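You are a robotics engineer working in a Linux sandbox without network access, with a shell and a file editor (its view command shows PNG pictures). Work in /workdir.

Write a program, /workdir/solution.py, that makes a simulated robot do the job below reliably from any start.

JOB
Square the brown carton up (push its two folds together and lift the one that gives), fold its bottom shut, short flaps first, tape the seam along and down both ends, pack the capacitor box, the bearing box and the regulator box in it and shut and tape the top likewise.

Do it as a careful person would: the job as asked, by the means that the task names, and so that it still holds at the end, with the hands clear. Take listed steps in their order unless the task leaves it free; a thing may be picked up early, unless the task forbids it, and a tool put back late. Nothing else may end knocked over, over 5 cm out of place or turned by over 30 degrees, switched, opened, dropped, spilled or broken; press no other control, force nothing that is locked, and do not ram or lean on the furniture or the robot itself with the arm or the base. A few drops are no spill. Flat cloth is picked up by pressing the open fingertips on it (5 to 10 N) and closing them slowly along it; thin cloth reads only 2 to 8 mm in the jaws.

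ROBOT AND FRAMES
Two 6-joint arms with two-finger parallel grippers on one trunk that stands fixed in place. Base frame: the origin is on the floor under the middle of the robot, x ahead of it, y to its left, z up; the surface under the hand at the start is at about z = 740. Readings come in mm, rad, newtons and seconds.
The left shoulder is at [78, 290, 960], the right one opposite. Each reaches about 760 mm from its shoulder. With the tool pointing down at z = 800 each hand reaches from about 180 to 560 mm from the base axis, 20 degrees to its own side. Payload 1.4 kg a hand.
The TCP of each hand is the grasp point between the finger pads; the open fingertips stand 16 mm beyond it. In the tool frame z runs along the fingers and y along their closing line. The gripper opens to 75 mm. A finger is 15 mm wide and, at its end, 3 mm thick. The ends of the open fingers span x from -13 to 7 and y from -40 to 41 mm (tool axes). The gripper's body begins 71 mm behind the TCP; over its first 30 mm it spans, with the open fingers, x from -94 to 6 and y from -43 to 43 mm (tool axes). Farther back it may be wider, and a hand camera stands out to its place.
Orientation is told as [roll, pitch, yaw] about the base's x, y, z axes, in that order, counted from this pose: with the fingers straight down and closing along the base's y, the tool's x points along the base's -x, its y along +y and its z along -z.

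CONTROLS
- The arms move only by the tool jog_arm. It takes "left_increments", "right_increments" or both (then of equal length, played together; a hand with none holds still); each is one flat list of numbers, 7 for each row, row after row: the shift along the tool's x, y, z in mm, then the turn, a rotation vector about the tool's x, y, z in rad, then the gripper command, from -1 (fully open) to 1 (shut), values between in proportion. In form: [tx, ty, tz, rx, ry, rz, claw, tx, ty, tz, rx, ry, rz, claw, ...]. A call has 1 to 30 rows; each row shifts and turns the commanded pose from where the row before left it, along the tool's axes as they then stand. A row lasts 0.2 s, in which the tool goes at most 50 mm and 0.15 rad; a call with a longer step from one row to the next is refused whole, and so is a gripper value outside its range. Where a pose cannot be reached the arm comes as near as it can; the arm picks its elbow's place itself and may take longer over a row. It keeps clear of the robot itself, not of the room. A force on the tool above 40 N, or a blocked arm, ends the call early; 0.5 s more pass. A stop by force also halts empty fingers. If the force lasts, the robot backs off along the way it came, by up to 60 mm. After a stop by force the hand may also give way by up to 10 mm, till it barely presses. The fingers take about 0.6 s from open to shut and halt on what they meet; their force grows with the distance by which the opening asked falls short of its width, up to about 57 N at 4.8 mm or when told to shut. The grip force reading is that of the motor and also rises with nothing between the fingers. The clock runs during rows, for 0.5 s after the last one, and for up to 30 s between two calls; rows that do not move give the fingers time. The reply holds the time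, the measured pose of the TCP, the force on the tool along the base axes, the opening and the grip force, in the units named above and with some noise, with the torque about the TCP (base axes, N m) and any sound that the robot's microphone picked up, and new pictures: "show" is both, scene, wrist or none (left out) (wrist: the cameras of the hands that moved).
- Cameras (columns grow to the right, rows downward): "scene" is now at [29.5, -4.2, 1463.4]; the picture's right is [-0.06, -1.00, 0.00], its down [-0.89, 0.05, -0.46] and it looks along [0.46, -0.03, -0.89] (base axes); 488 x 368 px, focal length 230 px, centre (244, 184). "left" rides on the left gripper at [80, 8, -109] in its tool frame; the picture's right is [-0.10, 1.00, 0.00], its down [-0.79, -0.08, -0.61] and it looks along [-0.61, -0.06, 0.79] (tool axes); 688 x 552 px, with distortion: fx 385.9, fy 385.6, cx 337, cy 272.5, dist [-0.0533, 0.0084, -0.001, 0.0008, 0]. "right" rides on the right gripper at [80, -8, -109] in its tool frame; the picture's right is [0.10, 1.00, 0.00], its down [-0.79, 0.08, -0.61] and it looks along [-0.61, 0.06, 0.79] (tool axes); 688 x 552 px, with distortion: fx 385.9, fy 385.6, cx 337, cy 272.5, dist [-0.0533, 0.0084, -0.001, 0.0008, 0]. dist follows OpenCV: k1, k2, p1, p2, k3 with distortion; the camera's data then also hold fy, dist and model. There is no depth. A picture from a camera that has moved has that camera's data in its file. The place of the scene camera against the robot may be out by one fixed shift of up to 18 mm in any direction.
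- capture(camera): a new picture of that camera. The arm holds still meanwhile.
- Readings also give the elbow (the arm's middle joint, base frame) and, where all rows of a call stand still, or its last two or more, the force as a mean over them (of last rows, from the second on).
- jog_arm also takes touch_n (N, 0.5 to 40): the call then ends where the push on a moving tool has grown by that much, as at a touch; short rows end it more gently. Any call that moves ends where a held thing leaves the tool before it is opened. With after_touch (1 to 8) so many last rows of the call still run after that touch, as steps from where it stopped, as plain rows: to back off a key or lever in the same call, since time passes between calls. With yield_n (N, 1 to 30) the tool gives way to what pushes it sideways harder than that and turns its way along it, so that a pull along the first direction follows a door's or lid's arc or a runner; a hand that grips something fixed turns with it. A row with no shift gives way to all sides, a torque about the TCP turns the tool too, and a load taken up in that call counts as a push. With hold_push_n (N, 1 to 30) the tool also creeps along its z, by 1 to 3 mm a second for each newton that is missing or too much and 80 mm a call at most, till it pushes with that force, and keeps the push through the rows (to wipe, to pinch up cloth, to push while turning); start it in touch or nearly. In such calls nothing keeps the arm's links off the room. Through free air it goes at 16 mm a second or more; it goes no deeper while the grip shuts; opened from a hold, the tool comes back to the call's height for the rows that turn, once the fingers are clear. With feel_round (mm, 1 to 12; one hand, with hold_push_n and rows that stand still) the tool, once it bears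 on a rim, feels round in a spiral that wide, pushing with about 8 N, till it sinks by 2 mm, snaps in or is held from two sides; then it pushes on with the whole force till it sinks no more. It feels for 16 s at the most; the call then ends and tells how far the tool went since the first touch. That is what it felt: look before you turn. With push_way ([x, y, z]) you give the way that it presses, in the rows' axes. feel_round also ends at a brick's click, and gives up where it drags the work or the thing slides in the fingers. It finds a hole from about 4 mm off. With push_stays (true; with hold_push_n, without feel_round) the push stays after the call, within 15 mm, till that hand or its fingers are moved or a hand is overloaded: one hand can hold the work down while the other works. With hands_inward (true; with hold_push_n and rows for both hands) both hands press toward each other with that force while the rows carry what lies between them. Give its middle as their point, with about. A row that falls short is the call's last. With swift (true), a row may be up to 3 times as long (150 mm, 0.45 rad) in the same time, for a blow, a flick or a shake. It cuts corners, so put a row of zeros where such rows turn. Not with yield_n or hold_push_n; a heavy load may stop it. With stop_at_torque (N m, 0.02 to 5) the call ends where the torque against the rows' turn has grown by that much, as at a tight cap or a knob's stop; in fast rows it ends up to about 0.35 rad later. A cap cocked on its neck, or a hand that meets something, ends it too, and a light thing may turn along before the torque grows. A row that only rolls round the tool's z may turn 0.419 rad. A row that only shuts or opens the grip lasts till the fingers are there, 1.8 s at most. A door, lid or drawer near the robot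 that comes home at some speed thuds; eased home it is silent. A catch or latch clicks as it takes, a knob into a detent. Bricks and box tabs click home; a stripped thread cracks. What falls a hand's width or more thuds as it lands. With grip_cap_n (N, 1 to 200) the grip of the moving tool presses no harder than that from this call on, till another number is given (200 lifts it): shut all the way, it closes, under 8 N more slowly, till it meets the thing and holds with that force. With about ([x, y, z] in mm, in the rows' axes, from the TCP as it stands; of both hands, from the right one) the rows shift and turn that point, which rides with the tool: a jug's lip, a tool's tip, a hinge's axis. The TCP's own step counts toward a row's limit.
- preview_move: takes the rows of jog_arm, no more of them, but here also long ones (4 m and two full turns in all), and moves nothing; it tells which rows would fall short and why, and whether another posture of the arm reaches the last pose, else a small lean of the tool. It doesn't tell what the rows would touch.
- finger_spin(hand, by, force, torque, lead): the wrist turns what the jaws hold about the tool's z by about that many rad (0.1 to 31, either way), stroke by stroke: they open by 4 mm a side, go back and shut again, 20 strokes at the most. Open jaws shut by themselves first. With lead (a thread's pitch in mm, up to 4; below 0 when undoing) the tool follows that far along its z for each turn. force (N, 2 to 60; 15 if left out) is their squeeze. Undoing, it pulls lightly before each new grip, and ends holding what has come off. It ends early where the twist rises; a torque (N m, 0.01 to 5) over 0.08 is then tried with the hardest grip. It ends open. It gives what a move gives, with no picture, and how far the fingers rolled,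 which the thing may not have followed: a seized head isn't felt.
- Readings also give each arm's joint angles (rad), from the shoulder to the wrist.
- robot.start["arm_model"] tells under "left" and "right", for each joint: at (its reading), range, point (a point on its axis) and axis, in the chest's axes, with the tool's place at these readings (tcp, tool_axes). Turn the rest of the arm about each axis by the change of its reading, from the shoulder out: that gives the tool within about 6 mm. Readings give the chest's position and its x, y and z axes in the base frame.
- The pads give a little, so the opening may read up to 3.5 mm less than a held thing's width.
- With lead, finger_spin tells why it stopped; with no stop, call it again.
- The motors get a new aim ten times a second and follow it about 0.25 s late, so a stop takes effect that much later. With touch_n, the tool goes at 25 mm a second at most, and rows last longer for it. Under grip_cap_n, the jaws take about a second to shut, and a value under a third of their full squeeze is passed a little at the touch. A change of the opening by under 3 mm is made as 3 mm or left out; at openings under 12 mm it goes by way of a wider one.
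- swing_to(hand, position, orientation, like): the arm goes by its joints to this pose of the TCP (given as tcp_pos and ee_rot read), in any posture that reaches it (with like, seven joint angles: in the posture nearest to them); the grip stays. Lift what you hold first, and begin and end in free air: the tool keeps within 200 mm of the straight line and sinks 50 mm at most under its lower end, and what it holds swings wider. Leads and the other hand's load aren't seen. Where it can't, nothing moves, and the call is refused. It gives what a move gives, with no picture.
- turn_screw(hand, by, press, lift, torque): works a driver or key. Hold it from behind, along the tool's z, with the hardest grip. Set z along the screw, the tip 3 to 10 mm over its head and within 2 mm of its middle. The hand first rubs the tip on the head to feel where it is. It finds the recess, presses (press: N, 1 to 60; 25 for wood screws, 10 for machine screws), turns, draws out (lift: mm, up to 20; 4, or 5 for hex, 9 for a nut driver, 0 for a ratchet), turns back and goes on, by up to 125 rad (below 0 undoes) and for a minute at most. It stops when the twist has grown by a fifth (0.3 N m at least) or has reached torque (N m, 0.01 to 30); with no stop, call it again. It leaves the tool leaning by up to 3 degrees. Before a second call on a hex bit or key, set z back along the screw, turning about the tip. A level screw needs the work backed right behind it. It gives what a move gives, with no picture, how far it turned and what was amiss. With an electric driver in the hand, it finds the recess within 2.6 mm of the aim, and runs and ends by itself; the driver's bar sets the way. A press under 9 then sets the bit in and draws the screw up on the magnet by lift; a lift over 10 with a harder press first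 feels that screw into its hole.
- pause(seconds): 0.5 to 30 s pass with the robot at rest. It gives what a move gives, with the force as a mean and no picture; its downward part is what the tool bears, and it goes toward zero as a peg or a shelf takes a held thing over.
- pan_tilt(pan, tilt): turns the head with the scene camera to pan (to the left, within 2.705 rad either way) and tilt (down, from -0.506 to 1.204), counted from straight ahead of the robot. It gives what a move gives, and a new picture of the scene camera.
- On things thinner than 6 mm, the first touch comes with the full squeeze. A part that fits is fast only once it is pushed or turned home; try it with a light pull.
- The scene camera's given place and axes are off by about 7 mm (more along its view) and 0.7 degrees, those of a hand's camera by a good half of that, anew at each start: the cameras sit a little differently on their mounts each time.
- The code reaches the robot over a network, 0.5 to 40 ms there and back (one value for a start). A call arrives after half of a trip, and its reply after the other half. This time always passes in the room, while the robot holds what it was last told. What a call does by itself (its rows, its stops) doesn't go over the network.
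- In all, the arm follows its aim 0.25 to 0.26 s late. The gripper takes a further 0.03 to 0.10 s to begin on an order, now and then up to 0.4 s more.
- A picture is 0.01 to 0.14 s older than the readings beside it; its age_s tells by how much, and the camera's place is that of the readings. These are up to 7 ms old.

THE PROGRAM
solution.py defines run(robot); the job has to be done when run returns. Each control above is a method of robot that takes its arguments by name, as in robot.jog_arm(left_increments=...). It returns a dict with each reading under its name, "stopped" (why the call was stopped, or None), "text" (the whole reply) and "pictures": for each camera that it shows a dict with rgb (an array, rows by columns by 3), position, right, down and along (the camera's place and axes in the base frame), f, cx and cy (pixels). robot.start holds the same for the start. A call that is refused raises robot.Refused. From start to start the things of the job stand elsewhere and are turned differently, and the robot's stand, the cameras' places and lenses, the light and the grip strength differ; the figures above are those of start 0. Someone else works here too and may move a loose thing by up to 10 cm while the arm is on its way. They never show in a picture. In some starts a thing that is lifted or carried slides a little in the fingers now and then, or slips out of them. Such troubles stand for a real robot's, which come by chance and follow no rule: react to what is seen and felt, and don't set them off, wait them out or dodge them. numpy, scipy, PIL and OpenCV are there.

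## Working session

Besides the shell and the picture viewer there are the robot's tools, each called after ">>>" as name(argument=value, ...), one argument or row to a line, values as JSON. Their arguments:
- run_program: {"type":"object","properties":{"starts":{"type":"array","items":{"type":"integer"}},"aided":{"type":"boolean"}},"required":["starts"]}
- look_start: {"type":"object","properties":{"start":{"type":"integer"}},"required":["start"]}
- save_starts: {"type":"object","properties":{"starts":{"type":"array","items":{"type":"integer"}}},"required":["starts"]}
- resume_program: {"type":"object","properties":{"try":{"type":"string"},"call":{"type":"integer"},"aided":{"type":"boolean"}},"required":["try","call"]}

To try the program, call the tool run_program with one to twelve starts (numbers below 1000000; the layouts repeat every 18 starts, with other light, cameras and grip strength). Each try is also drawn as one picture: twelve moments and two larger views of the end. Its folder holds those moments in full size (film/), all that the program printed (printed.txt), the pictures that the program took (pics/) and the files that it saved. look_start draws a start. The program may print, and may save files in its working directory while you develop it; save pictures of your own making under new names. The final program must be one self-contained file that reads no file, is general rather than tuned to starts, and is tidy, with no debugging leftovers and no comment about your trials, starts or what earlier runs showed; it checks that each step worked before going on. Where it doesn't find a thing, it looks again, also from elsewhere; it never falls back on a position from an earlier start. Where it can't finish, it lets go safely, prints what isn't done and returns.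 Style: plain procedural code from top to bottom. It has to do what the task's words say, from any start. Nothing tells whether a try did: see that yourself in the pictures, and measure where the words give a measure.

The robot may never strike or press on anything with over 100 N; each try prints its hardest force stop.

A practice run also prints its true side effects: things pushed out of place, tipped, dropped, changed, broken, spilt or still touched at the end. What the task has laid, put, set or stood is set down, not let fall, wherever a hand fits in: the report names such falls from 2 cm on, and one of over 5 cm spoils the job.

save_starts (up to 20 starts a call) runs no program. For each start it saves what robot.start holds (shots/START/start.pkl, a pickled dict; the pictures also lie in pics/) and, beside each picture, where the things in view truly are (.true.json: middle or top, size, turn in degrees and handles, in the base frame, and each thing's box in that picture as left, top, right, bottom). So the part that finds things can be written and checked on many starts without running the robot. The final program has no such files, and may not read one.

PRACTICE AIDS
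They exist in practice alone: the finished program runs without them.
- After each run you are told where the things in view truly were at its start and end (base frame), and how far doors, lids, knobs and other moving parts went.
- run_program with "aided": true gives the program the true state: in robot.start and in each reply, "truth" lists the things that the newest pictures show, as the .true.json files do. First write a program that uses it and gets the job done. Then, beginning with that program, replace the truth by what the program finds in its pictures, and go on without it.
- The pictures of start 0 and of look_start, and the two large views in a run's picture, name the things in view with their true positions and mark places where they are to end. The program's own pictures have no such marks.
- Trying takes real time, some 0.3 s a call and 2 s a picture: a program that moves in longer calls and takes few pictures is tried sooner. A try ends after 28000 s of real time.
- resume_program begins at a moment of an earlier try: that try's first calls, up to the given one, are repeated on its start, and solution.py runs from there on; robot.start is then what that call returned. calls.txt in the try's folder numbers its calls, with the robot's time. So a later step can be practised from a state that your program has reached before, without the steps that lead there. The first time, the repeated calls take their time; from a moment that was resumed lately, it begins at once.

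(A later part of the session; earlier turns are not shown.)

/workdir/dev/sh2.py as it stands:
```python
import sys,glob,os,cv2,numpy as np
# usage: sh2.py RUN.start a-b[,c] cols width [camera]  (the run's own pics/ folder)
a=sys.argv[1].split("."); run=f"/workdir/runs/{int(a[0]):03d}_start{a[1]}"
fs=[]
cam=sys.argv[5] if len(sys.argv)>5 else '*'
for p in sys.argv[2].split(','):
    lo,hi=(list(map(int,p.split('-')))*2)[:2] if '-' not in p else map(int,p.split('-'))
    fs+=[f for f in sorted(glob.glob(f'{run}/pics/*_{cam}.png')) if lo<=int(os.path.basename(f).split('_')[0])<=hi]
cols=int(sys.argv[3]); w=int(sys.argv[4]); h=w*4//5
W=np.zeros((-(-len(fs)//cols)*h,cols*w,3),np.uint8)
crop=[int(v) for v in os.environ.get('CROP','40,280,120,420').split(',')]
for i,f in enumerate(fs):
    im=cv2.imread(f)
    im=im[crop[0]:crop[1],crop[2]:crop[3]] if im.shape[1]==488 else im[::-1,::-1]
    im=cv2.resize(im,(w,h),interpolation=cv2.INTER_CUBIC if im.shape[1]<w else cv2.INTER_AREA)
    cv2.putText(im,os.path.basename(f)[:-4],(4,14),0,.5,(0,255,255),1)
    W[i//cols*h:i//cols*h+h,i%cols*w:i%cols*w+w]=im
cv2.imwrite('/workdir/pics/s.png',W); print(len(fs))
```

View /workdir/runs/125_start146/film.png

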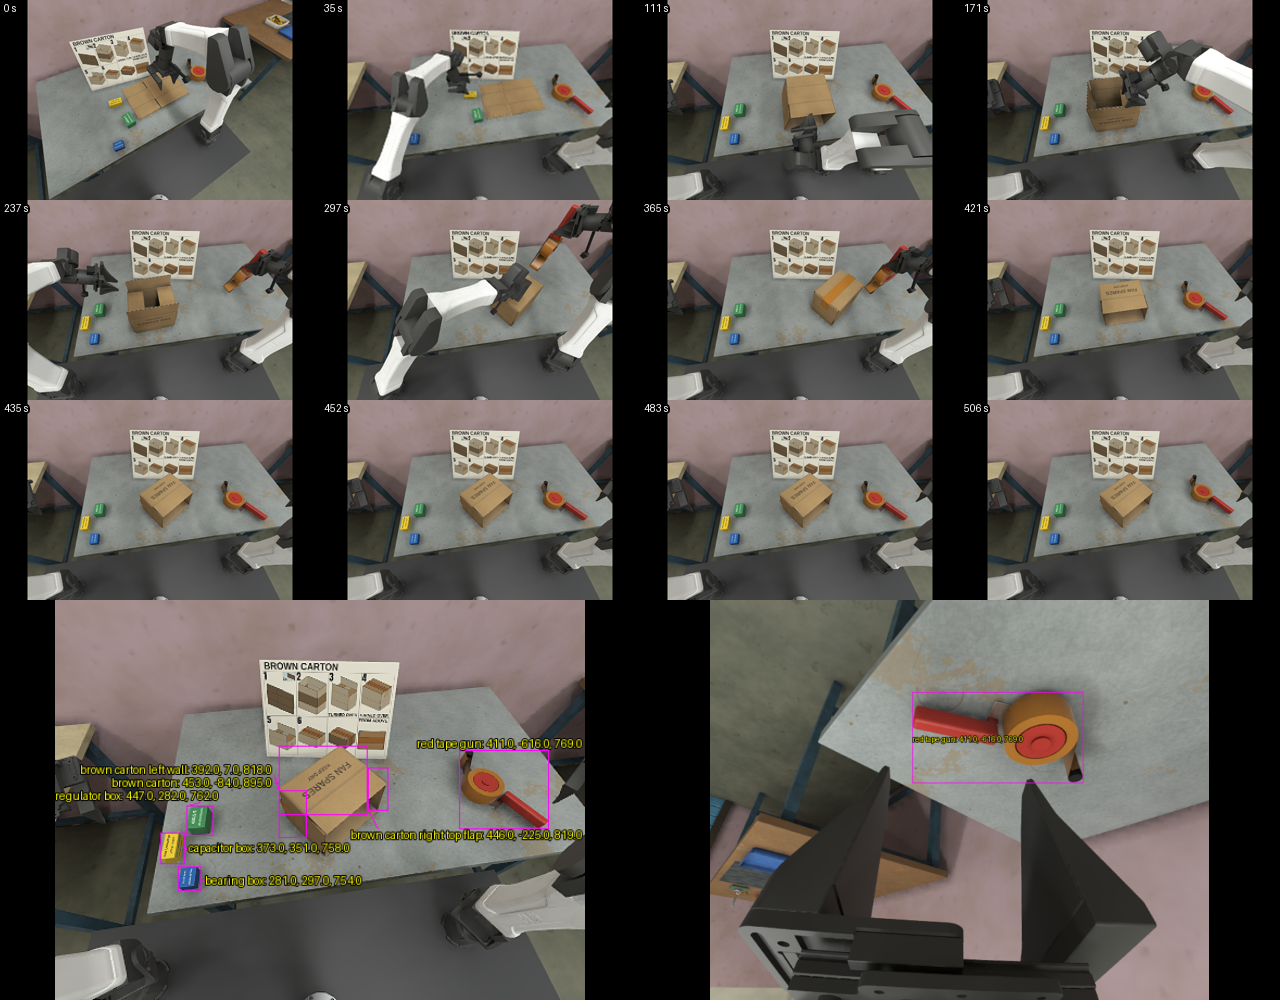

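```bash
cd /workdir; sed -n 141,290p src/c_job.py; sed -n 855,866p src/c_job.py; sed -n 948,1013p src/c_job.py; cat src/d_run.py; sed -n 270,305p runs/125_start146/calls.txt | tr '\n' ';'; ls runs/125_start146/pics | grep png | tr '\n' ' '
```

```text
def carton_axes():
    """Level directions: along the carton to the right, and across it away from the robot."""
    along = turn(state["carton"]["yaw"] * Z) @ X
    return along, np.cross(Z, along)


def poker(hand, point, along, lean, force=0 * Z):
    """The aim for shut fingers that lean along the carton and push with their tip at the point."""
    pose = point, axes(blend(-Z, along, lean), np.cross(along, Z))
    return loaded(hand, leaned_into_reach(hand, pose, force), force)


def at_folds(middle, along, spare, height, force=0.0, press=0.0):
    left, right = (middle + reach * along + height * Z for reach in (-LENGTH / 2 - spare, LENGTH / 2 + WIDTH + spare))
    return {"left": poker("left", left, along, 10, force * along - press * Z),
            "right": poker("right", right, along, 0, -force * along - press / 2 * Z)}


def together(*stations):
    return {hand: [station[hand] for station in stations] for hand in stations[0]}


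def slide_flat():
    """Takes the flat carton between two fingertips at its folds and slides it in front of the robot."""
    middle, (along, _) = state["carton"]["at"], carton_axes()
    goal = vec(432, -50, TABLE)
    move({hand: route(hand, pose) for hand, pose in at_folds(middle, along, 16, 70).items()}, opening=0)
    move(together(at_folds(middle, along, 16, 22)))
    confirm_carton()
    move(together(at_folds(middle, along, 16, -2, 0, 4)), step=7)
    move(together(*(at_folds(middle + t * (goal - middle), unit(along * (1 - t) - Y * t), 0, -2, 7, 4)
                    for t in (0, 0, 0.2, 0.4, 0.6, 0.8, 1))), step=15)
    lag = goal[0] - (pose_of("left")[0] + pose_of("right")[0])[0] / 2
    move(together(at_folds(goal + lag * X, -Y, 0, -2, 7, 4)), step=15)
    state["carton"].update(at=goal, yaw=-np.pi / 2)


def square_up():
    """Pushes the two folds together and lifts the right one over, past square, so that the creases keep."""
    look_at_carton()
    if state["carton"]["skew"] > rad(40):
        return
    slide_flat()
    along, stop, start = -Y, pose_of("left")[0], pose_of("right")[0]

    def station(force, angle, lean, other=-15, spare=0):
        fold = start + WIDTH * (blend(along, Z, angle) - along) + (spare + state["opening"]["right"] / 2) * along
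        return {"left": poker("left", stop, along, lean, force * along - 5 * Z),
                "right": poker("right", fold, along, other, force * unit(stop - fold) - 4 * (angle < 2) * Z)}

    def span_after(*stations):
        move(together(*(station(*numbers) for numbers in stations)), step=10, spin=0.07)
        note("span", np.linalg.norm(pose_of("left")[0] - pose_of("right")[0]) - gap_of("right") / 2)
        return np.linalg.norm(pose_of("left")[0] - pose_of("right")[0]) - gap_of("right") / 2

    # Leaning, with its outer fingertip on the table, the right hand has the inner one at the very crease.
    for opening in (13, 9, 16, 12, 6):
        move(together(station(0, 1, 10, -10, 3), station(0, 3, 10, -25, 14)), step=20)
        grip("right", opening)
        require(span_after((0, 1, 10, -25, 12), (6, 1, 10, -25)) > LENGTH + WIDTH - 25, "the folds were missed")
        flat = span_after((7, 22, 10, -25))
        span_after((24, 22, 10, -25))
        if span_after((8, 22, 12, -25), (8, 32, 18, -20)) < flat - 7:
            break
        span_after((6, 1, 10, -25))
    else:
        require(False, "the folds did not give")
    span_after((6, 38, 30), (4, 45, 40), (3, 60, 50), (2, 75, 62), *((3, angle, 62) for angle in (90, 105, 120, 132)))
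    last = station(0, 68, 45, -10, 12)
    away = {"left": poker("left", stop - 40 * along + 70 * Z, along, 30),
            "right": poker("right", last["right"][0] + 50 * along + 40 * Z, along, 0)}
    move(together(station(0, 110, 62), station(0, 90, 62), station(0, 75, 55), last, away), step=20, spin=0.1)
    step_aside("left", "right")

    look_at_carton()
    require(state["carton"]["skew"] > rad(40), "the carton did not open")


def stand_up(stance, goal, yaw):
    """Pinches the upper near flap of the lying carton and stands the carton on its far side."""
    look_at_carton()
    carton, (along, across) = state["carton"], carton_axes()
    if carton["stance"] == stance:
        return
    wall = WIDTH * blend(along, Z, np.degrees(carton["skew"]))
    start = carton["at"] + wall + 5 * Z - 89 * across
    R = axes(blend(across, -Z, 8), along)
    move({"right": route("right", (start - 30 * across + 130 * Z, R))
          + [(start - 52 * across + height * Z, R) for height in (60, 10)]}, opening=75)
    confirm_carton()
    move({"right": [(start, R)]}, step=20)
    take_hold("right", "flap", BOARD)
    edge = carton["at"] + (HEIGHT / 2 + (FLAP if stance == "inverted" else BOARD / 2)) * across
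    foot = goal - turn(-np.pi / 2 * along) @ wall / 2 - BOARD * across

    def tipped(angle, lag=0):
        way = min(angle / 70, 1)
        pivot = edge + way * (foot - edge) + (12 * np.sin(np.pi * way) + 6 * np.sin(2 * rad(angle))) * Z
        swing = turn(way * (yaw - carton["yaw"]) * Z)
        tip = pivot + turn(-rad(angle) * along) @ (start - edge)
        return goal + swing @ (tip - goal), swing @ turn(-rad(angle - lag) * along) @ R

    move({"right": [tipped(angle) for angle in (14, 28, 42, 56, 70)]}, step=25, spin=0.1)
    carton.update(stance=stance, at=goal, yaw=yaw)
    move({"right": [tipped(80, 4), tipped(90, 14)]}, step=12)
    note("tipped")
    grip("right", 60)
    move({"right": [shifted(tipped(90, 35), 80 * Z)]})
    step_aside("right")
    look_at_carton()
    if np.linalg.norm(carton["at"] - goal) > 55:
        carton["stance"] = "lying"
    require(carton["stance"] == stance, "the carton does not stand")


def lead_carton(path, step, twist=0.0):
    """Takes the carton between two fingertips on its end walls and leads their midpoint along (place, direction)s."""
    def station(middle, yaw, force, spare=0, rise=0):
        along, aims = turn(yaw * Z) @ X, {}
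        for hand, side in SIDE.items():
            tip = middle - side * (LENGTH / 2 + BOARD + spare) * along + rise * Z
            aims[hand] = poker(hand, tip, turn(side * twist * Z) @ along, side * 38, side * force * along)
        return aims

    first, last = path[0], path[-1]
    over, beside = station(*first, 0, 45, 90), station(*first, 0, 25)
    move({hand: route(hand, over[hand], beside[hand]) for hand in SIDE}, opening=0)
    confirm_carton()
    move(together(station(*first, 0), station(*first, 8)), step=10)
    move(together(*(station(*numbers, 8) for numbers in path), station(*last, 0), station(*last, 0, 25)),
         step=step, spin=0.1)
    move({hand: route(hand, station(*last, 0, 45, 90)[hand], aside(hand)) for hand in SIDE})


def slide_carton(site):
    look_at_carton()
    at, yaw = state["carton"]["at"], state["carton"]["yaw"]
    lead_carton([(at + way * (site["at"] - at) + (rim_height() - TABLE - 35) * Z, yaw + way * (site["yaw"] - yaw))
                 for way in np.linspace(0, 1, 5)], 20)
    look_at_carton()
    require(carton_near(site, 25), "the carton did not come along")


def carton_near(site, limit):
    carton = state["carton"]
    return np.linalg.norm(carton["at"] - site["at"]) < limit and abs(carton["yaw"] - site["yaw"]) < limit / 150


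# ---------------------------------------------------------------- flaps

def lay_on_side():
    """Lifts the carton between two fingertips off its middle, so that it swings its opening toward the robot."""
    carton = state["carton"]
    look_at_carton()
    lead_carton([(carton["at"] + reach * carton_axes()[1] + height * Z, carton["yaw"])
                 for reach, height in ((-40, 111), (-40, 190), (-5, 190), (0, 125))], 10, rad(14))
    note("turned")
    look_at_carton()
    require(tape_shown() < 0.5, "the carton did not turn over")
    carton.update(stance="lying", floor=True, flaps=dict.fromkeys(SHUT, 0.0))


def shutting(side):
    return [(f"fold the short flaps of the {side}", fold_short_flaps),
            (f"take the tape gun for the {side}", take_gun),
            (f"fold the far long flap of the {side}", crease_long_flap, "far"),
            (f"fold the near long flap of the {side}", crease_long_flap, "near"),
            (f"tape the {side}", tape_seam),
            (f"lay the tape gun down after the {side}", rest_gun),
            (f"slide the carton back after the {side}", slide_carton, TURNING_SITE)]


STEPS = [("find the things", survey),
         ("clear the work place", clear_work_place),
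         ("square the carton up", square_up),
         ("stand the carton bottom up", stand_up, "inverted", WORK_PLACE - 110 * Y, -np.pi / 2),
         *shutting("bottom"),
         ("lay the carton on its side", lay_on_side),
         ("stand the carton upright", stand_up, "upright", WORK_PLACE, PACK_YAW),
         *((f"pack the {name}", pack_box, name) for name in PACKING_SIDE),
         *shutting("top"),
         ("put the tape gun back", return_gun)]


def let_go():
    """Takes the load off the arms and draws them clear. A box is set down; the tape gun stays in the hand."""
    for hand, thing in (("right", "gun in hand"), ("left", "box in hand")):
        if gap_of(hand) < 1 or thing not in state:
            state.pop(thing, None)
            state["holding"].discard(hand)
    if "right" in state["holding"]:
        move({"right": [carrying_gun(shifted(pose_of("right"), height * Z)) for height in (0, 50)]})
        withdraw_gun()
    free = {hand: pose_of(hand) for hand in ("right", "left") if hand not in state["holding"]}
    move(together(free))
    for hand, pose in free.items():
        grip(hand, min(75, gap_of(hand) + 12), grip_cap_n=200)
        back = shifted(pose, -30 * pose[1][:, 2])
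        move({hand: [clear_above(hand, back if clearance(hand_spheres(hand, back, 75), *TRUNK) > 30 else pose, 50)]})
        grip(hand, 75)
        step_aside(hand)
    if "left" in state["holding"]:
        move({"left": [clear_above("left", pose_of("left"), 50)]})
        stock_box()
        step_aside("left")


def attempt(step, *arguments):
    """Tries a step up to seven times, and lets go before each new try."""
    for left in reversed(range(7)):
        try:
            return step(*arguments)
        except RuntimeError as trouble:  # noted
            note("!!", trouble, gap_of("left"), gap_of("right"))
            if not left:
                raise
            if step is not let_go:
                attempt(let_go)


def begin(robot):
    state.clear()
    state.update(robot=robot, reading={name: value for name, value in robot.start.items() if name != "pictures"})
    state.update(aim={hand: pose_of(hand) for hand in SIDE}, opening=dict.fromkeys(SIDE, 75.0))
    state.update(holding=set(), astray=set(), head=None, mounts={}, white={}, clutter=False)
    state.update({"packed": [], "maybe fallen": set(), "seam correction": 0, "push correction": 0, "faulty runs": 0})
    state["bare table"] = vec(*itertools.product(range(280, 570, 10), range(-620, 330, 10), [TABLE]))
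    state["carton"] = dict(stance="lying", yaw=-np.pi / 2, skew=rad(2), floor=False, flaps=dict.fromkeys(SHUT, 0.0))


def give_up():
    """Leaves the hands empty and clear, and the tape gun where it was found."""
    try:
        attempt(let_go)
        if "right" in state["holding"]:
            attempt(rest_gun)
        if "gun home" in state:
            attempt(return_gun)
    except RuntimeError as trouble:
        print(f"Not everything could be put away: {trouble}.")


def run(robot):
    begin(robot)
    for done, (_, step, *arguments) in enumerate(STEPS):
        try:
            attempt(step, *arguments)
        except RuntimeError as trouble:
            print(f"Stopped because {trouble}. Not done: {'; '.join(name for name, *_ in STEPS[done:])}.")
            give_up()
            return
    print("The carton is packed, shut and taped.")
270 417.7 s jog_arm;271 420.1 s jog_arm;272 420.8 s swing_to;273 420.8 s capture;274 423.9 s jog_arm;275 424.0 s capture;276 426.1 s jog_arm;277 432.1 s jog_arm;278 435.0 s jog_arm;279 435.1 s capture;280 435.3 s capture;281 435.4 s capture;282 436.9 s jog_arm;283 437.6 s jog_arm;284 438.6 s jog_arm;285 439.3 s jog_arm;286 440.2 s jog_arm;287 441.6 s jog_arm;288 442.5 s jog_arm;289 443.6 s jog_arm;290 444.6 s jog_arm;291 444.6 s capture;292 445.6 s jog_arm;293 446.3 s jog_arm;294 447.3 s jog_arm;295 448.1 s jog_arm;296 449.0 s jog_arm;297 449.7 s jog_arm;298 450.8 s jog_arm;299 451.5 s jog_arm;300 452.4 s jog_arm;301 452.5 s capture;302 453.4 s jog_arm;303 454.1 s jog_arm;304 455.1 s jog_arm;305 455.8 s jog_arm;000_left.png 000_right.png 000_scene.png 002_scene.png 003_scene.png 005_scene.png 007_scene.png 009_scene.png 010_left.png 011_right.png 012_scene.png 013_scene.png 014_scene.png 015_scene.png 017_left.png 021_left.png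 031_left.png 035_left.png 044_left.png 049_left.png 058_scene.png 059_scene.png 062_scene.png 081_scene.png 082_scene.png 085_scene.png 095_scene.png 096_scene.png 098_scene.png 102_scene.png 104_right.png 106_right.png 130_scene.png 131_scene.png 133_scene.png 137_scene.png 139_left.png 160_scene.png 161_scene.png 163_right.png 171_scene.png 173_right.png 180_scene.png 182_scene.png 192_scene.png 194_scene.png 204_scene.png 206_scene.png 207_left.png 215_scene.png 216_left.png 218_scene.png 242_scene.png 268_scene.png 269_scene.png 276_scene.png 277_scene.png 279_scene.png 283_scene.png 284_scene.png 286_scene.png 301_scene.png 303_scene.png 307_scene.png 308_scene.png 309_scene.png 319_scene.png 329_scene.png 339_scene.png 349_scene.png 359_scene.png 369_scene.png 379_scene.png 381_right.png 388_scene.png 
```

```bash
cd /workdir; cat src/a_base.py
```

```text
"""Squares up a flat carton, shuts and tapes its bottom, packs three boxes and shuts and tapes its top.

Lengths are in mm, forces in N, moments in N m. A hand's pose is (fingertip position, tool axes).
"""
import itertools
import re
from functools import partial

import cv2
import numpy as np
from scipy.optimize import least_squares, minimize
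from scipy.spatial.transform import Rotation

X, Y, Z = np.eye(3)
rad = np.radians
TABLE = 740.0

SIDE = {"left": 1.0, "right": -1.0}
DOWN = np.diag([-1.0, 1.0, -1.0])
AHEAD = np.array([[0.0, 0, 1], [0, 1, 0], [-1, 0, 0]])
TIP = 16 * Z
JOINT_LOW = np.array([-2.583, -1.535, 0.035, -1.535, 0.035, -2.059])
JOINT_HIGH = np.array([3.019, 2.059, 3.054, 1.535, 3.106, 2.059])
JOINT_STIFFNESS = np.array([80.0, 80, 80, 10, 10, 10])
TRUNK, AROUND_TRUNK = (870 * Z, 0, (316, 820, 23)), (800 * Z, 0, (366, 870, 100))
SHOULDER_PLATE = np.array([(165, 415, 882), (165, -415, 882), (-100, -415, 882), (-100, 415, 882)])

LENGTH, WIDTH, HEIGHT, FLAP, BOARD = 220.0, 150.0, 100.6, 76.8, 3.5
SHUT = dict.fromkeys(("near", "far", "left", "right"), 90.0)
KEPT_FOLD, LOCKING_FOLD, CREASED = 0.52, 65.0, 43.0
BOXES = {"capacitor box": (75, 36, 36), "regulator box": (70, 50, 45), "bearing box": (50, 40, 28)}
PACKING_SIDE = {"capacitor box": 1, "bearing box": -1, "regulator box": 0}
BOX_GRIP = 10
STOCK_EDGE = 262.0
HOLD_BACK, PUSH_RADIUS, PINCH_DEPTH = 45.0, 62.0, 19.0
WORK_PLACE = np.array([365, -20, TABLE])
TURNING_SITE = {"at": np.array([435, -70, TABLE]), "yaw": rad(-90)}
FAR_CREASE_SITE = {"at": np.array([420, -190, TABLE]), "yaw": rad(-83)}
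TAPE_SITE = {"at": np.array([404, -260, TABLE]), "yaw": rad(-55)}
PACK_YAW = rad(-72)

GUN_HALF, GUN_WEIGHT = 29.0, 5.5
GUN_REST = np.array([385, -540, TABLE + GUN_HALF]), rad(30)
GUN_ROLLING_SITE = np.array([405, -538, TABLE + GUN_HALF]), rad(-44)
ROLLER, GUN_BALANCE = np.array([141.5, -50.5, 0]), np.array([10.0, -10, -3])
GUN_HANDLE, GUN_HUB = np.array([-88.0, -17, 0]), np.array([33, 7.5, 0])
GUN_LIES = Rotation.from_euler("zx", ((0, 0), (6.4, 90), (0, 180), (-21, -90), (5, -90), (28, -90), (49, -90)),
                               degrees=True).as_matrix()
GUN_GRASP = np.array([-42.0, -17, -20]), Rotation.from_euler("xy", (180, -20), degrees=True).as_matrix()

# Hue, its spread and the least saturation, with the table taken as white.
COLOURS = {"card": (31, 11, 0.22), "tape": (29, 10, 0.54), "red": (2, 14, 0.42), "capacitor box": (50, 11, 0.36),
           "bearing box": (218, 25, 0.28), "regulator box": (137, 35, 0.2)}
GLOSSY = "bearing box", "regulator box"
LIGHT_IN_CARTON = np.float32((1.09, 1, 0.84))

state = {}


# ---------------------------------------------------------------- geometry

def vec(*values):
    return np.array(values, float)


def unit(v):
    return v / np.linalg.norm(v)


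def turn(rotation_vector):
    return cv2.Rodrigues(np.asarray(rotation_vector, float))[0]


def turn_between(a, b):
    return Rotation.from_matrix(a.T @ b).as_rotvec()


def blend(a, b, degrees):
    """Direction a, turned toward the direction b that is square to it."""
    return a * np.cos(rad(degrees)) + b * np.sin(rad(degrees))


def axes(z, x):
    z = unit(z)
    x = unit(x - z * (z @ x))
    return np.column_stack([x, np.cross(z, x), z])


def shifted(pose, shift):
    return pose[0] + shift, pose[1]


def heading(R):
    return np.arctan2(R[1, 0], R[0, 0])


def wrapped(angle, period=2 * np.pi):
    return (angle + period / 2) % period - period / 2


# ---------------------------------------------------------------- the arms

def arm_chain(hand, q):
    """Place and axes of each link from the shoulder out, and last those of the fingertip."""
    side = SIDE[hand]
    turns = (-side * q[0] * Z, q[1] * Y, (q[2] - np.pi / 2) * Y, q[3] * Y,
             side * (q[4] - np.pi / 2) * Z, -side * q[5] * X)
    links = ((20, 0, 0), (0, 0, 264), (245, 0, 60), (74, 0, 0), (0, 0, 0), (182.3, 0, -44))
    p, R, chain = vec(60, 300 * side, 960), np.eye(3), []
    for joint, link in zip(turns, links):
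        R = R @ turn(joint)
        chain.append((p, R))
        p = p + R @ link
    return chain + [(p, R @ AHEAD)]


def solve_arm(hand, pose):
    """Joint angles for a pose, and how far they are inside their ranges (below 0: out of reach)."""
    side = SIDE[hand]
    wrist = pose[0] - pose[1] @ (44, 0, 182.3) - (60, 300 * side, 960)
    azimuth = np.arctan2(wrist[1], wrist[0])
    M = turn(-azimuth * Z) @ pose[1] @ AHEAD.T
    yaw = np.arcsin(np.clip(M[1, 0], -1, 1))
    pitch = np.arctan2(-M[2, 0], M[0, 0])
    roll = np.arctan2(-M[1, 2], M[1, 1])
    out = np.hypot(wrist[0], wrist[1]) - 20 - 74 * np.cos(pitch)
    up = wrist[2] + 74 * np.sin(pitch)
    upper, fore, span = 264.0, np.hypot(245, 60), np.hypot(out, up)
    bend = np.arccos(np.clip((span ** 2 - upper ** 2 - fore ** 2) / (2 * upper * fore), -1, 1))
    shoulder = np.arctan2(out, up) - np.arctan2(fore * np.sin(bend), upper + fore * np.cos(bend))
    elbow = bend + np.arctan2(60, 245)
    q = vec(-side * azimuth, shoulder, elbow, pitch - shoulder - elbow + np.pi / 2,
            np.pi / 2 + side * yaw, -side * roll)
    return q, min((q - JOINT_LOW).min(), (JOINT_HIGH - q).min(), (upper + fore - span) / 100)


def outward(hand, place):
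    """The level way from a shoulder to a place."""
    return (place - (60, 300 * SIDE[hand], 0)) * (1, 1, 0)


def reachable(hand, pose, margin=0.08):
    return solve_arm(hand, pose)[1] > margin and clearance(hand_spheres(hand, pose, 75), *TRUNK) > 150 * margin


def leaned_into_reach(hand, pose, force=0 * Z):
    """The pose with the tool leaned outward, or inward, as little as lets the hand exert the force there."""
    across = unit(np.cross(outward(hand, pose[0]), Z))
    for margin, degrees in itertools.product((0.12, 0.02, -0.1), sorted(range(-60, 61, 2), key=abs)):
        leaned = pose[0], turn(rad(degrees) * across) @ pose[1]
        if reachable(hand, leaned, margin) and solve_arm(hand, loaded(hand, leaned, force))[1] > margin - 0.08:
            return leaned
    raise RuntimeError(f"the {hand} hand cannot reach {pose[0].round()}")


def within_ranges(hand, pose):
    """The pose, or the nearest one to it where a joint would just pass its end."""
    q, margin = solve_arm(hand, pose)
    require(margin > -0.2, f"the {hand} hand cannot reach {pose[0].round()}")
    return pose if margin > 0.01 else arm_chain(hand, np.clip(q, JOINT_LOW + 0.01, JOINT_HIGH - 0.01))[-1]


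def loaded(hand, pose, force, at=None, moment=(0, 0, 0)):
    """The aim at which the soft joints hold the pose while exerting a force and a moment."""
    q = solve_arm(hand, pose)[0]
    at = pose[0] if at is None else at
    side = SIDE[hand]
    torques = [(R @ axis) @ (np.cross(at - p, force) / 1000 + moment)
               for (p, R), axis in zip(arm_chain(hand, q), (-side * Z, Y, Y, Y, side * Z, -side * X))]
    return arm_chain(hand, q + torques / JOINT_STIFFNESS)[-1]


def hand_spheres(hand, pose, opening):
    """Rows of x, y, z and radius that fill the fingers, the gripper's body and its camera."""
    y = 8 * SIDE[hand]
    parts = [np.linspace((-44, 0, -182, 31), (-44, 0, -121, 31), 3),
             np.linspace((0, y, -131, 7), (75, y, -131, 7), 7), [(86, y, -133, 17)]]
    parts += [np.linspace((-79, row, -102, 16), (-9, row, -102, 16), 4) for row in (-28, 0, 28)]
    for finger, t in itertools.product((-1, 1), np.linspace(0, 1, 9)):
        r = 2 + 11 * t
        rest = finger * (opening / 2 + r), -2 - 75 * t, r
        parts.append(np.linspace((7 - r - 15 * t, *rest), (r - 13 - 65 * t, *rest), 4))
    spheres = np.vstack(parts)
    return np.c_[pose[0] + spheres[:, :3] @ pose[1].T, spheres[:, 3]]


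def arm_spheres(hand, q, opening):
    _, (shoulder, _), (elbow, fore), (pitch, link), (wrist, _), _, pose = arm_chain(hand, q)
    knee = elbow + fore @ (50, 0, 58)
    links = ((shoulder, elbow, 42, 7), (elbow, knee, 50, 3), (knee, pitch, 38, 7),
             (pitch, wrist, 33, 3), (wrist, wrist + 60 * link[:, 2], 33, 3))
    return np.vstack([np.linspace((*a, r), (*b, r), n) for a, b, r, n in links]
                     + [hand_spheres(hand, pose, opening)])


def clearance(spheres, place, yaw, size):
    """The least distance of the spheres from a block that stands at a place."""
    local = (spheres[:, :3] - place - size[2] / 2 * Z) @ turn(yaw * Z)
    return (np.linalg.norm(np.maximum(np.abs(local) - np.divide(size, 2), 0), axis=1) - spheres[:, 3]).min()


# ---------------------------------------------------------------- moving

def ask(control, **arguments):
    try:
        reply = getattr(state["robot"], control)(**arguments)
    except state["robot"].Refused as refusal:
        raise RuntimeError(f"a call was refused ({refusal})") from refusal
    state["reading"].update({name: value for name, value in reply.items() if name != "pictures"})
    return reply


def pose_of(hand):
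    reading = state["reading"]
    R = Rotation.from_euler("xyz", reading[hand + "_ee_rot"]).as_matrix() @ DOWN
    return reading[hand + "_tcp_pos"] + R @ TIP, R


def gap_of(hand):
    return state["reading"][hand + "_finger_gap"]


def cut_into_rows(paths, step, spin):
    """For each hand the pose at the end of each row; the hands pass their n-th poses together."""
    rows = {hand: [state["aim"][hand]] for hand in paths}
    for i in range(max(map(len, paths.values()))):
        legs = {}
        for hand, path in paths.items():
            (p, R), goal = rows[hand][-1], within_ranges(hand, path[min(i, len(path) - 1)])
            legs[hand] = p, R, goal[0] - p, turn_between(R, goal[1])
        count = 1 + int(max(max(np.linalg.norm(way) / step, np.linalg.norm(twist) / spin)
                            for _, _, way, twist in legs.values()))
        for hand, (p, R, way, twist) in legs.items():
            rows[hand] += [(p + way * t, R @ turn(twist * t)) for t in np.arange(1, count + 1) / count]
    return {hand: [within_ranges(hand, pose) for pose in poses[1:]] for hand, poses in rows.items()}


def increments(hand, poses):
    numbers = []
    for (p, R), (to, Q) in zip([state["aim"][hand]] + poses, poses):
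        numbers += [*R.T @ (to - Q @ TIP - p + R @ TIP), *turn_between(R, Q), 1 - state["opening"][hand] / 37.5]
    return [float(number) for number in numbers]


def move(paths, step=45.0, spin=0.145, opening=None, **options):
    """Takes each named hand through its list of poses. Returns what was heard on the way."""
    if opening is not None:
        state["opening"].update(dict.fromkeys(paths, opening))
        state["holding"] -= set(paths)
    rows = cut_into_rows(paths, step, spin)
    heard = ""
    while any(rows.values()):
        reply = ask("jog_arm", **{hand + "_increments": increments(hand, rows[hand][:30]) for hand in rows}, **options)
        heard += " ".join(line for line in reply["text"].split("\n") if "heard" in line)
        stopped, short = reply["stopped"], "out of reach" in reply["text"]
        done = int(re.search(r"row (\d+)", stopped or reply["text"])[1]) if stopped or short else 30
        for hand in rows:
            state["aim"][hand] = pose_of(hand) if stopped else rows[hand][:done][-1]
        state["astray"].update(SIDE if stopped or short else ())
        require(not short or "short by 0.0 mm" in reply["text"], "a move fell short")
        require(not stopped or "left the tool" in stopped, f"a move was stopped ({stopped})")
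        lost = {hand for hand in state["holding"] if gap_of(hand) < 1}
        state["holding"] -= lost
        require(lost.isdisjoint(rows), "what was held slipped out of the fingers")
        rows = cut_into_rows({hand: poses[done - bool(stopped):] for hand, poses in rows.items()}, step, spin)
    return heard


def restore_aim(hand):
    """A move that falls short leaves the robot's commanded pose off the program's aim; this sets it there again."""
    if hand in state["astray"]:
        tip, R = state["aim"][hand]
        ask("swing_to", hand=hand, position=(tip - R @ TIP).tolist(),
            orientation=Rotation.from_matrix(R @ DOWN).as_euler("xyz").tolist())
        state["astray"].remove(hand)


def route(hand, *goals):
    """Poses through free air from the present aim by way of the goals, with all joints turning evenly."""
    path, q = [], solve_arm(hand, state["aim"][hand])[0]
    for goal in goals:
        end = solve_arm(hand, within_ranges(hand, goal))[0]
        probe = [arm_chain(hand, angles)[-1] for angles in np.linspace(q, end, 9)]
        count = 1 + int(8 * max(max(np.linalg.norm(b[0] - a[0]) / 43, np.linalg.norm(turn_between(a[1], b[1])) / 0.139)
                                for a, b in zip(probe, probe[1:])))
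        path += [arm_chain(hand, angles)[-1] for angles in np.linspace(q, end, count + 1)[1:]]
        q = end
    return path


def settle(hand, pose, tolerance=2.5):
    """Makes up for the joints' friction until the hand reads the pose, or something is in its way."""
    limit = 20
    while tolerance < np.linalg.norm(pose[0] - pose_of(hand)[0]) < limit:
        error = pose[0] - pose_of(hand)[0]
        move({hand: [shifted(state["aim"][hand], error)]})
        limit = 0.8 * np.linalg.norm(error)


def grip(hand, opening, **options):
    move({hand: [state["aim"][hand]]}, opening=opening, **options)
    return gap_of(hand)


def take_hold(hand, thing, width, force=200, leeway=8):
    require(abs(grip(hand, 0, grip_cap_n=force) - width) < min(0.75 * width, leeway), f"the {thing} was missed")
    state["holding"].add(hand)


def raised(hand, azimuth, reach):
    swing = turn(rad(azimuth) * Z)
    return leaned_into_reach(hand, (vec(60, 300 * SIDE[hand], 1000) + reach * swing @ X, swing @ turn(-0.3 * Y) @ DOWN))


def aside(hand):
    """A pose beside the work, out of the head camera's way."""
    return raised(hand, 20 if hand == "left" else -55, 275)


def step_aside(*hands):
    move({hand: route(hand, aside(hand)) for hand in hands})
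    for hand in hands:
        restore_aim(hand)


def require(condition, failure):
    if not condition:
        raise RuntimeError(failure)
```

```bash
cd /workdir; python3 dev/sh2.py 125.146 283-309 3 488; cat src/b_look.py | sed -n 1,300p
```

```text
8


# ---------------------------------------------------------------- pictures

def table_colour(view, rgb):
    """The common colour nearest to grey among the places where the bare table should show."""
    seen = 1 + sample(view, rgb, state["bare table"])[sample(view, view["hidden"], state["bare table"]) == 0]
    require(len(seen) > 8, "a camera does not see the table")
    colour = np.ones(3)
    for _ in range(4):
        colour = np.median(seen[np.argsort(np.ptp(np.log(seen / colour), axis=1))[:len(seen) * 4 // 9]], axis=0)
    return colour


def view_of(camera, picture):
    """A picture without distortion or colour cast, its camera's corrected pose, and what the arms hide in it."""
    zoom = 2 if camera == "scene" else 1
    K = vec((picture["f"], 0, picture["cx"]), (0, picture.get("fy", picture["f"]), picture["cy"]), Z)
    rgb = cv2.undistort(picture["rgb"], K, vec(*picture.get("dist", [0] * 5)))
    rgb = cv2.GaussianBlur(cv2.resize(rgb.astype(np.float32), None, fx=zoom, fy=zoom), (0, 0), 0.8)
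    shift, twist = state["mounts"].get(camera, np.zeros((2, 3)))
    R = np.column_stack([picture["right"], picture["down"], picture["along"]])
    view = {"place": picture["position"] + R @ shift, "axes": R @ turn(twist), "f": zoom * K[0, 0],
            "centre": zoom * (K[:2, 2] + 0.5) - 0.5, "hidden": np.zeros(rgb.shape[:2], np.uint8),
            "glare": rgb.max(2) > 240, "clutter": False, "evidence": {}}
    for hand in SIDE:
        spheres = arm_spheres(hand, solve_arm(hand, pose_of(hand))[0], gap_of(hand))
        depths = (spheres[:, :3] - view["place"]) @ view["axes"][:, 2]
        for spot, radius, depth in zip(project(view, spheres[:, :3]), spheres[:, 3] + 4 * zoom, depths):
            if depth > radius + 45:
                cv2.circle(view["hidden"], spot.astype(int), int(view["f"] * radius / depth), 1, -1)
    cv2.fillConvexPoly(view["hidden"], project(view, SHOULDER_PLATE).astype(np.int32), int(camera == "scene"))
    if camera not in state["white"]:
        state["white"][camera] = table_colour(view, rgb)
    view["rgb"] = rgb / state["white"][camera]
    view["hsv"] = cv2.cvtColor(view["rgb"], cv2.COLOR_RGB2HSV)
    return view


def look(camera, swing=0.0):
    if camera == "scene" and swing != state["head"]:
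        ask("pan_tilt", pan=swing - 0.15, tilt=1.0)
        state["head"] = swing
    view = view_of(camera, ask("capture", camera=camera)["pictures"][camera])
    return dict(view, clutter=state["clutter"]) if camera == "scene" and not swing else view


def project(view, points):
    local = (points - view["place"]) @ view["axes"]
    return view["centre"] + view["f"] * local[..., :2] / np.maximum(local[..., 2:], 20)


def point_at(view, pixel, height):
    ray = view["axes"] @ (*(pixel - view["centre"]) / view["f"], 1)
    return view["place"] + ray * (height - view["place"][2]) / min(ray[2], -0.01)


def sample(view, image, points):
    columns, rows = project(view, points).round().astype(int).T
    inside = (columns >= 0) & (rows >= 0) & (columns < image.shape[1]) & (rows < image.shape[0])
    return image[rows[inside], columns[inside]]


def likeness(view, colour):
    """How well each pixel matches a colour, from 0 to 1."""
    hue, saturation, value = cv2.split(view["hsv"])
    if colour == "shade":
        return np.clip(3 - 10 * value, 0, 1) * (1 - view["hidden"])
    middle, spread, least = COLOURS[colour]
    if colour in GLOSSY:
        saturation = saturation * np.maximum(value, 1) ** 2
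    return (np.clip((spread - abs(wrapped(hue - middle, 360))) / 6 + 0.5, 0, 1)
            * np.clip((saturation - least) / 0.14 + 0.5, 0, 1) * (value > 0.12))


def evidence(view, colour):
    """For each pixel: 1 for the colour, -1 for background, and near 0 for what may be in front of it."""
    if colour not in view["evidence"]:
        match = likeness(view, colour)
        _, saturation, value = cv2.split(view["hsv"])
        unclear = view["hidden"] | (value < 0.2) | (view["glare"] & (value > 1.15) & (colour in BOXES))
        against = np.where(unclear, 0.05, np.where(saturation > 0.33, 0.5, 1))

        # What is seen nearly level may stand beyond the table, and counts less.
        rays = (np.dstack(np.indices(match.shape)[::-1]) - view["centre"]) / view["f"]
        trust = np.where(rays @ view["axes"][2, :2] + view["axes"][2, 2] > -0.35, 0.3, 1)
        trust = np.where(view["clutter"] & (colour == "card"), 0, trust)
        view["evidence"][colour] = (match * trust - (1 - match) * against).astype(np.float32)
    return view["evidence"][colour]


def agreement(view, shape):
    """Draws a shape, a list of convex parts as (colour, corners) from back to front: evidence for it, and its area."""
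    outlines = [project(view, corners) for _, corners in shape]
    spots, size = np.vstack(outlines), view["hidden"].shape[::-1]
    low, high = (np.clip(limit, 0, size).astype(int) for limit in (spots.min(0), spots.max(0) + 2))
    if (high <= low).any():
        return 0.0, 1
    canvas = np.zeros((high - low)[::-1], np.uint8)
    colours = [None] + list({colour for colour, _ in shape if colour})
    for (colour, _), outline in zip(shape, outlines):
        hull = cv2.convexHull((16 * (outline - low)).astype(np.int32))
        cv2.fillConvexPoly(canvas, hull, colours.index(colour), shift=4)
    window = np.s_[low[1]:high[1], low[0]:high[0]]
    total = sum(float(np.sum(evidence(view, colour)[window], where=canvas == i))
                for i, colour in enumerate(colours) if colour)
    return total, 1 + cv2.countNonZero(canvas)


def fit(view, shape_of, guess, steps, stiffness=0.0):
    """Adjusts the numbers of a shape until it covers its colours: numbers, evidence, and evidence per pixel."""
    area = agreement(view, shape_of(vec(*guess)))[1]

    def cost(change):
        return np.sum(stiffness * change ** 2) - agreement(view, shape_of(guess + change * steps))[0] / area

    change = np.zeros(len(steps))
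    for size in (1, -0.5, 0.25):
        simplex = change + size * np.eye(len(steps) + 1, len(steps), -1)
        change = minimize(cost, change, method="Nelder-Mead",
                          options={"initial_simplex": simplex, "xatol": 0.04, "fatol": 1, "maxfev": 60 * len(steps)}).x
    numbers = guess + change * steps
    total, area = agreement(view, shape_of(numbers))
    return numbers, total, total / area


def best_fit(view, kinds, steps, stiffness=0.0):
    """Fits each (label, shape function, guesses): the winner's label, numbers and evidence per pixel."""
    fits = [(label, *fit(view, shape_of, guess, steps, stiffness)) for label, shape_of, guesses in kinds
            for guess in sorted(guesses, key=lambda guess: -agreement(view, shape_of(vec(*guess)))[0])[:2]]
    label, numbers, _, share = max(fits, key=lambda result: result[2], default=(None, None, 0, 0))
    return label, numbers, share


def displacement(view, shape, pivot):
    """The small shift and turn about a pivot that bring a shape onto its picture, and the evidence per pixel."""
    def moved(numbers):
        return [(colour, pivot + numbers[:3] + (corners - pivot) @ turn(numbers[3:]).T) for colour, corners in shape]

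    numbers, _, share = fit(view, moved, np.zeros(6), (7, 7, 7, 0.1, 0.1, 0.1), 0.006)
    return numbers[:3], turn(numbers[3:]), share


def inside_table(place):
    """How far a place is from the table's edge; below 0 it is off the table."""
    return cv2.pointPolygonTest(state["table"], (float(place[0]), float(place[1])), True)


def patches(view, colour, height, least):
    """Places over the table where at least so many square mm of a colour show, largest first."""
    mask = cv2.morphologyEx((likeness(view, colour) > 0.5).astype(np.uint8), cv2.MORPH_CLOSE, np.ones((5, 5)))
    _, _, stats, middles = cv2.connectedComponentsWithStats(mask)
    places = []
    for i in 1 + np.argsort(-stats[1:, cv2.CC_STAT_AREA]):
        place = point_at(view, middles[i], height)
        area = stats[i, cv2.CC_STAT_AREA] * ((place - view["place"]) @ view["axes"][:, 2] / view["f"]) ** 2
        if area > least and inside_table(place) > (-120 if colour == "red" else 0):
            places.append(place)
    return places[:3]


# ---------------------------------------------------------------- shapes of the things

def prism(outline, low, high):
    return vec(*[(x, y, z) for x, y in outline for z in (low, high)])


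def disc(x, y, radius):
    return [(x + radius * np.cos(angle), y + radius * np.sin(angle)) for angle in np.arange(20) * np.pi / 10]


def box_shape(name, size, numbers):
    x, y, yaw, floor = numbers
    corners = prism(itertools.product((-size[0] / 2, size[0] / 2), (-size[1] / 2, size[1] / 2)), 0, size[2])
    return [(name, corners @ turn(yaw * Z).T + (x, y, floor))]


def fingertip_shape(pose, numbers):
    outlines = {"unchanged": ((-16, 6), (16, 6), (18, -42), (-52, -42)),
                "changed": ((-9, -4), (6, -4), (8, -42), (-39, -42))}
    return [(colour, pose[0] + (outline + numbers) @ pose[1][:, ::2].T) for colour, outline in outlines.items()]


def carton_shape(carton, numbers):
    x, y, yaw, skew = numbers
    along, across, _ = turn(yaw * Z).T
    lying = carton["stance"] == "lying"
    up, side = (-across, Z) if lying else (Z, across)
    slant, normal = np.cos(skew) * along + np.sin(skew) * side, np.sin(skew) * along - np.cos(skew) * side
    length, width = (LENGTH / 2 + BOARD * np.sin(skew)) * along, (WIDTH / 2 + BOARD * np.sin(skew)) * slant
    depth = (HEIGHT + (BOARD / 2 if carton["floor"] else FLAP)) * up
    rim = vec(x, y, TABLE) + (width + HEIGHT / 2 * up + 2 * BOARD * np.cos(skew) ** 2 * Z if lying else depth)
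    floor = rim - depth + vec(length + width, length - width, width - length, -length - width)
    shape = [("card", floor)] if carton["floor"] else []
    for name, hinge, half, inward in (("near", rim - width, length, side), ("far", rim + width, length, -side),
                                      ("left", rim - length, width, normal), ("right", rim + length, width, -normal)):
        for reach in (-depth, FLAP * blend(up, inward, carton["flaps"][name])):
            shape.append(("card", hinge + vec(half, -half, reach + half, reach - half)))
    return shape


def known_carton(**changes):
    carton = dict(state["carton"], **changes)
    return carton_shape(carton, (*carton["at"][:2], carton["yaw"], carton["skew"]))


# Colour, corners, and a point that ranks the part from back to front.
GUN_PARTS = (("red", prism(itertools.product((-154, -29), (-28, -6)), -10, 20), (-93, -17, 0)),
             ("tape", prism(disc(33, 7.5, 55), -20, 26), (33, 7.5, 0)),
             ("tape", prism(disc(141.5, -50.5, 12) + [(45, -47)], -22, 24), (110, -50, 0)),
             ("red", prism(disc(33, 7.5, 37), 26, 29), (0, 0, 2000)),
             ("red", prism(disc(33, 7.5, 37), -21, -20), (0, 0, -2000)),
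             (None, prism([(-45, 20), (-45, -30), (140, -62), (152, -48), (132, -24), (45, 20)], -29, -27),
              (0, 0, -3000)))


def gun_shape(view, place, G):
    sight = G.T @ (place - view["place"])
    parts = sorted(GUN_PARTS, key=lambda part: -sight @ part[2])
    return [(colour, place + corners @ G.T) for colour, corners, _ in parts]


def resting_gun(lie, numbers):
    """Place and axes of the gun when it touches the table."""
    x, y, yaw = numbers
    return vec(x, y, TABLE - min((corners @ lie[2]).min() for _, corners, _ in GUN_PARTS)), turn(yaw * Z) @ lie


def resting_gun_shape(view, lie, numbers):
    return gun_shape(view, *resting_gun(lie, numbers))


# ---------------------------------------------------------------- finding the things

def find_table(view):
    grid = vec(*itertools.product(range(170, 720, 10), range(-900, 600, 10), [TABLE]))
    columns, rows = project(view, grid).astype(np.float32).T.reshape(2, 55, -1)
    _, saturation, value = cv2.split(view["hsv"])
    grey = (saturation < 0.13) & (abs(value - 0.95) < 0.3) & (view["hidden"] == 0)
    from_above = cv2.remap(grey.astype(np.uint8), columns, rows, cv2.INTER_NEAREST)
    bare = cv2.morphologyEx(from_above, cv2.MORPH_OPEN, np.ones((3, 3)))
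    _, labels, stats, _ = cv2.connectedComponentsWithStats(bare)
    state["bare table"] = grid[((stats[labels, cv2.CC_STAT_AREA] > 400) & (labels > 0)).ravel()]
    require(len(state["bare table"]), "the table is not to be seen")
    state["table"] = cv2.convexHull(state["bare table"][:, :2].astype(np.float32))


def find_clutter(view):
    """Marks what is brown but is neither carton nor tape, such as the pictures on the leaflet."""
    brown = (likeness(view, "card") > 0.4).astype(np.uint8)
    for _, corners in known_carton() + gun_shape(view, *state["gun"]):
        cv2.fillConvexPoly(brown, cv2.convexHull(project(view, corners).astype(np.int32)), 0)
    state["clutter"] = cv2.dilate(cv2.erode(brown, np.ones((5, 5))), np.ones((7, 7))) > 0


def calibrate_head_camera(before):
    """Shows the shut fingers to the head camera and corrects its pose till it sees them where they are read."""
    tips, pixels, doubts = [], [], []
    for stations in (((470, 190, -50), (470, -400, 30)), ((400, 20, -75), (400, -110, 70))):
        paths = {}
        for hand, (x, y, azimuth) in zip(SIDE, stations):
            tip, pointing = vec(x, y, TABLE + 130), blend(blend(X, Y, azimuth), -Z, 10)
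            paths[hand] = route(hand, (tip, axes(pointing, SIDE[hand] * np.cross(tip - before["place"], pointing))))
        move(paths, opening=0)
        view = look("scene")
        change = np.clip(10 * abs(np.log((view["rgb"] + 0.05) / (before["rgb"] + 0.05))).max(2) - 3, -1, 1)
        view["evidence"].update(changed=change, unchanged=-change)
        for pose, doubt in zip(map(pose_of, SIDE), (2.2, 4.0)):
            guesses = itertools.product(range(-32, 33, 8), repeat=2)
            _, shift, share = best_fit(view, [(None, partial(fingertip_shape, pose), guesses)], (4, 4))
            if share > 0.6:
                doubts.append([doubt])
                tips.append(pose[0])
                pixels.append(project(view, pose[0] + pose[1][:, ::2] @ shift))
    require(len(tips) > 1, "the head camera does not see the fingers")
    spread = vec([9], [0.008])

    def misfit(numbers):
        shift, twist = spread * numbers.reshape(2, 3)
        view = dict(before, place=before["place"] + before["axes"] @ shift, axes=before["axes"] @ turn(twist))
        return np.r_[((project(view, vec(*tips)) - pixels) / doubts).ravel(), numbers]

    state["mounts"]["scene"] = spread * least_squares(misfit, np.zeros(6), loss="soft_l1").x.reshape(2, 3)


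def more_and_more_views(hand):
    """From the head, then with the free hands aside and the head turned, then from a hand held over the table."""
    yield look("scene")
    step_aside(*set(SIDE) - state["holding"])
    for swing in (0, 0.4, -0.4):
        yield look("scene", swing)
    for azimuth in (0, -30, -55, 40):
        move({hand: route(hand, raised(hand, SIDE[hand] * azimuth, 420))}, opening=75)
        yield look(hand)
    step_aside(hand)


def search(thing, find, hand="left"):
    for view in more_and_more_views(hand):
        found = find(view)
```

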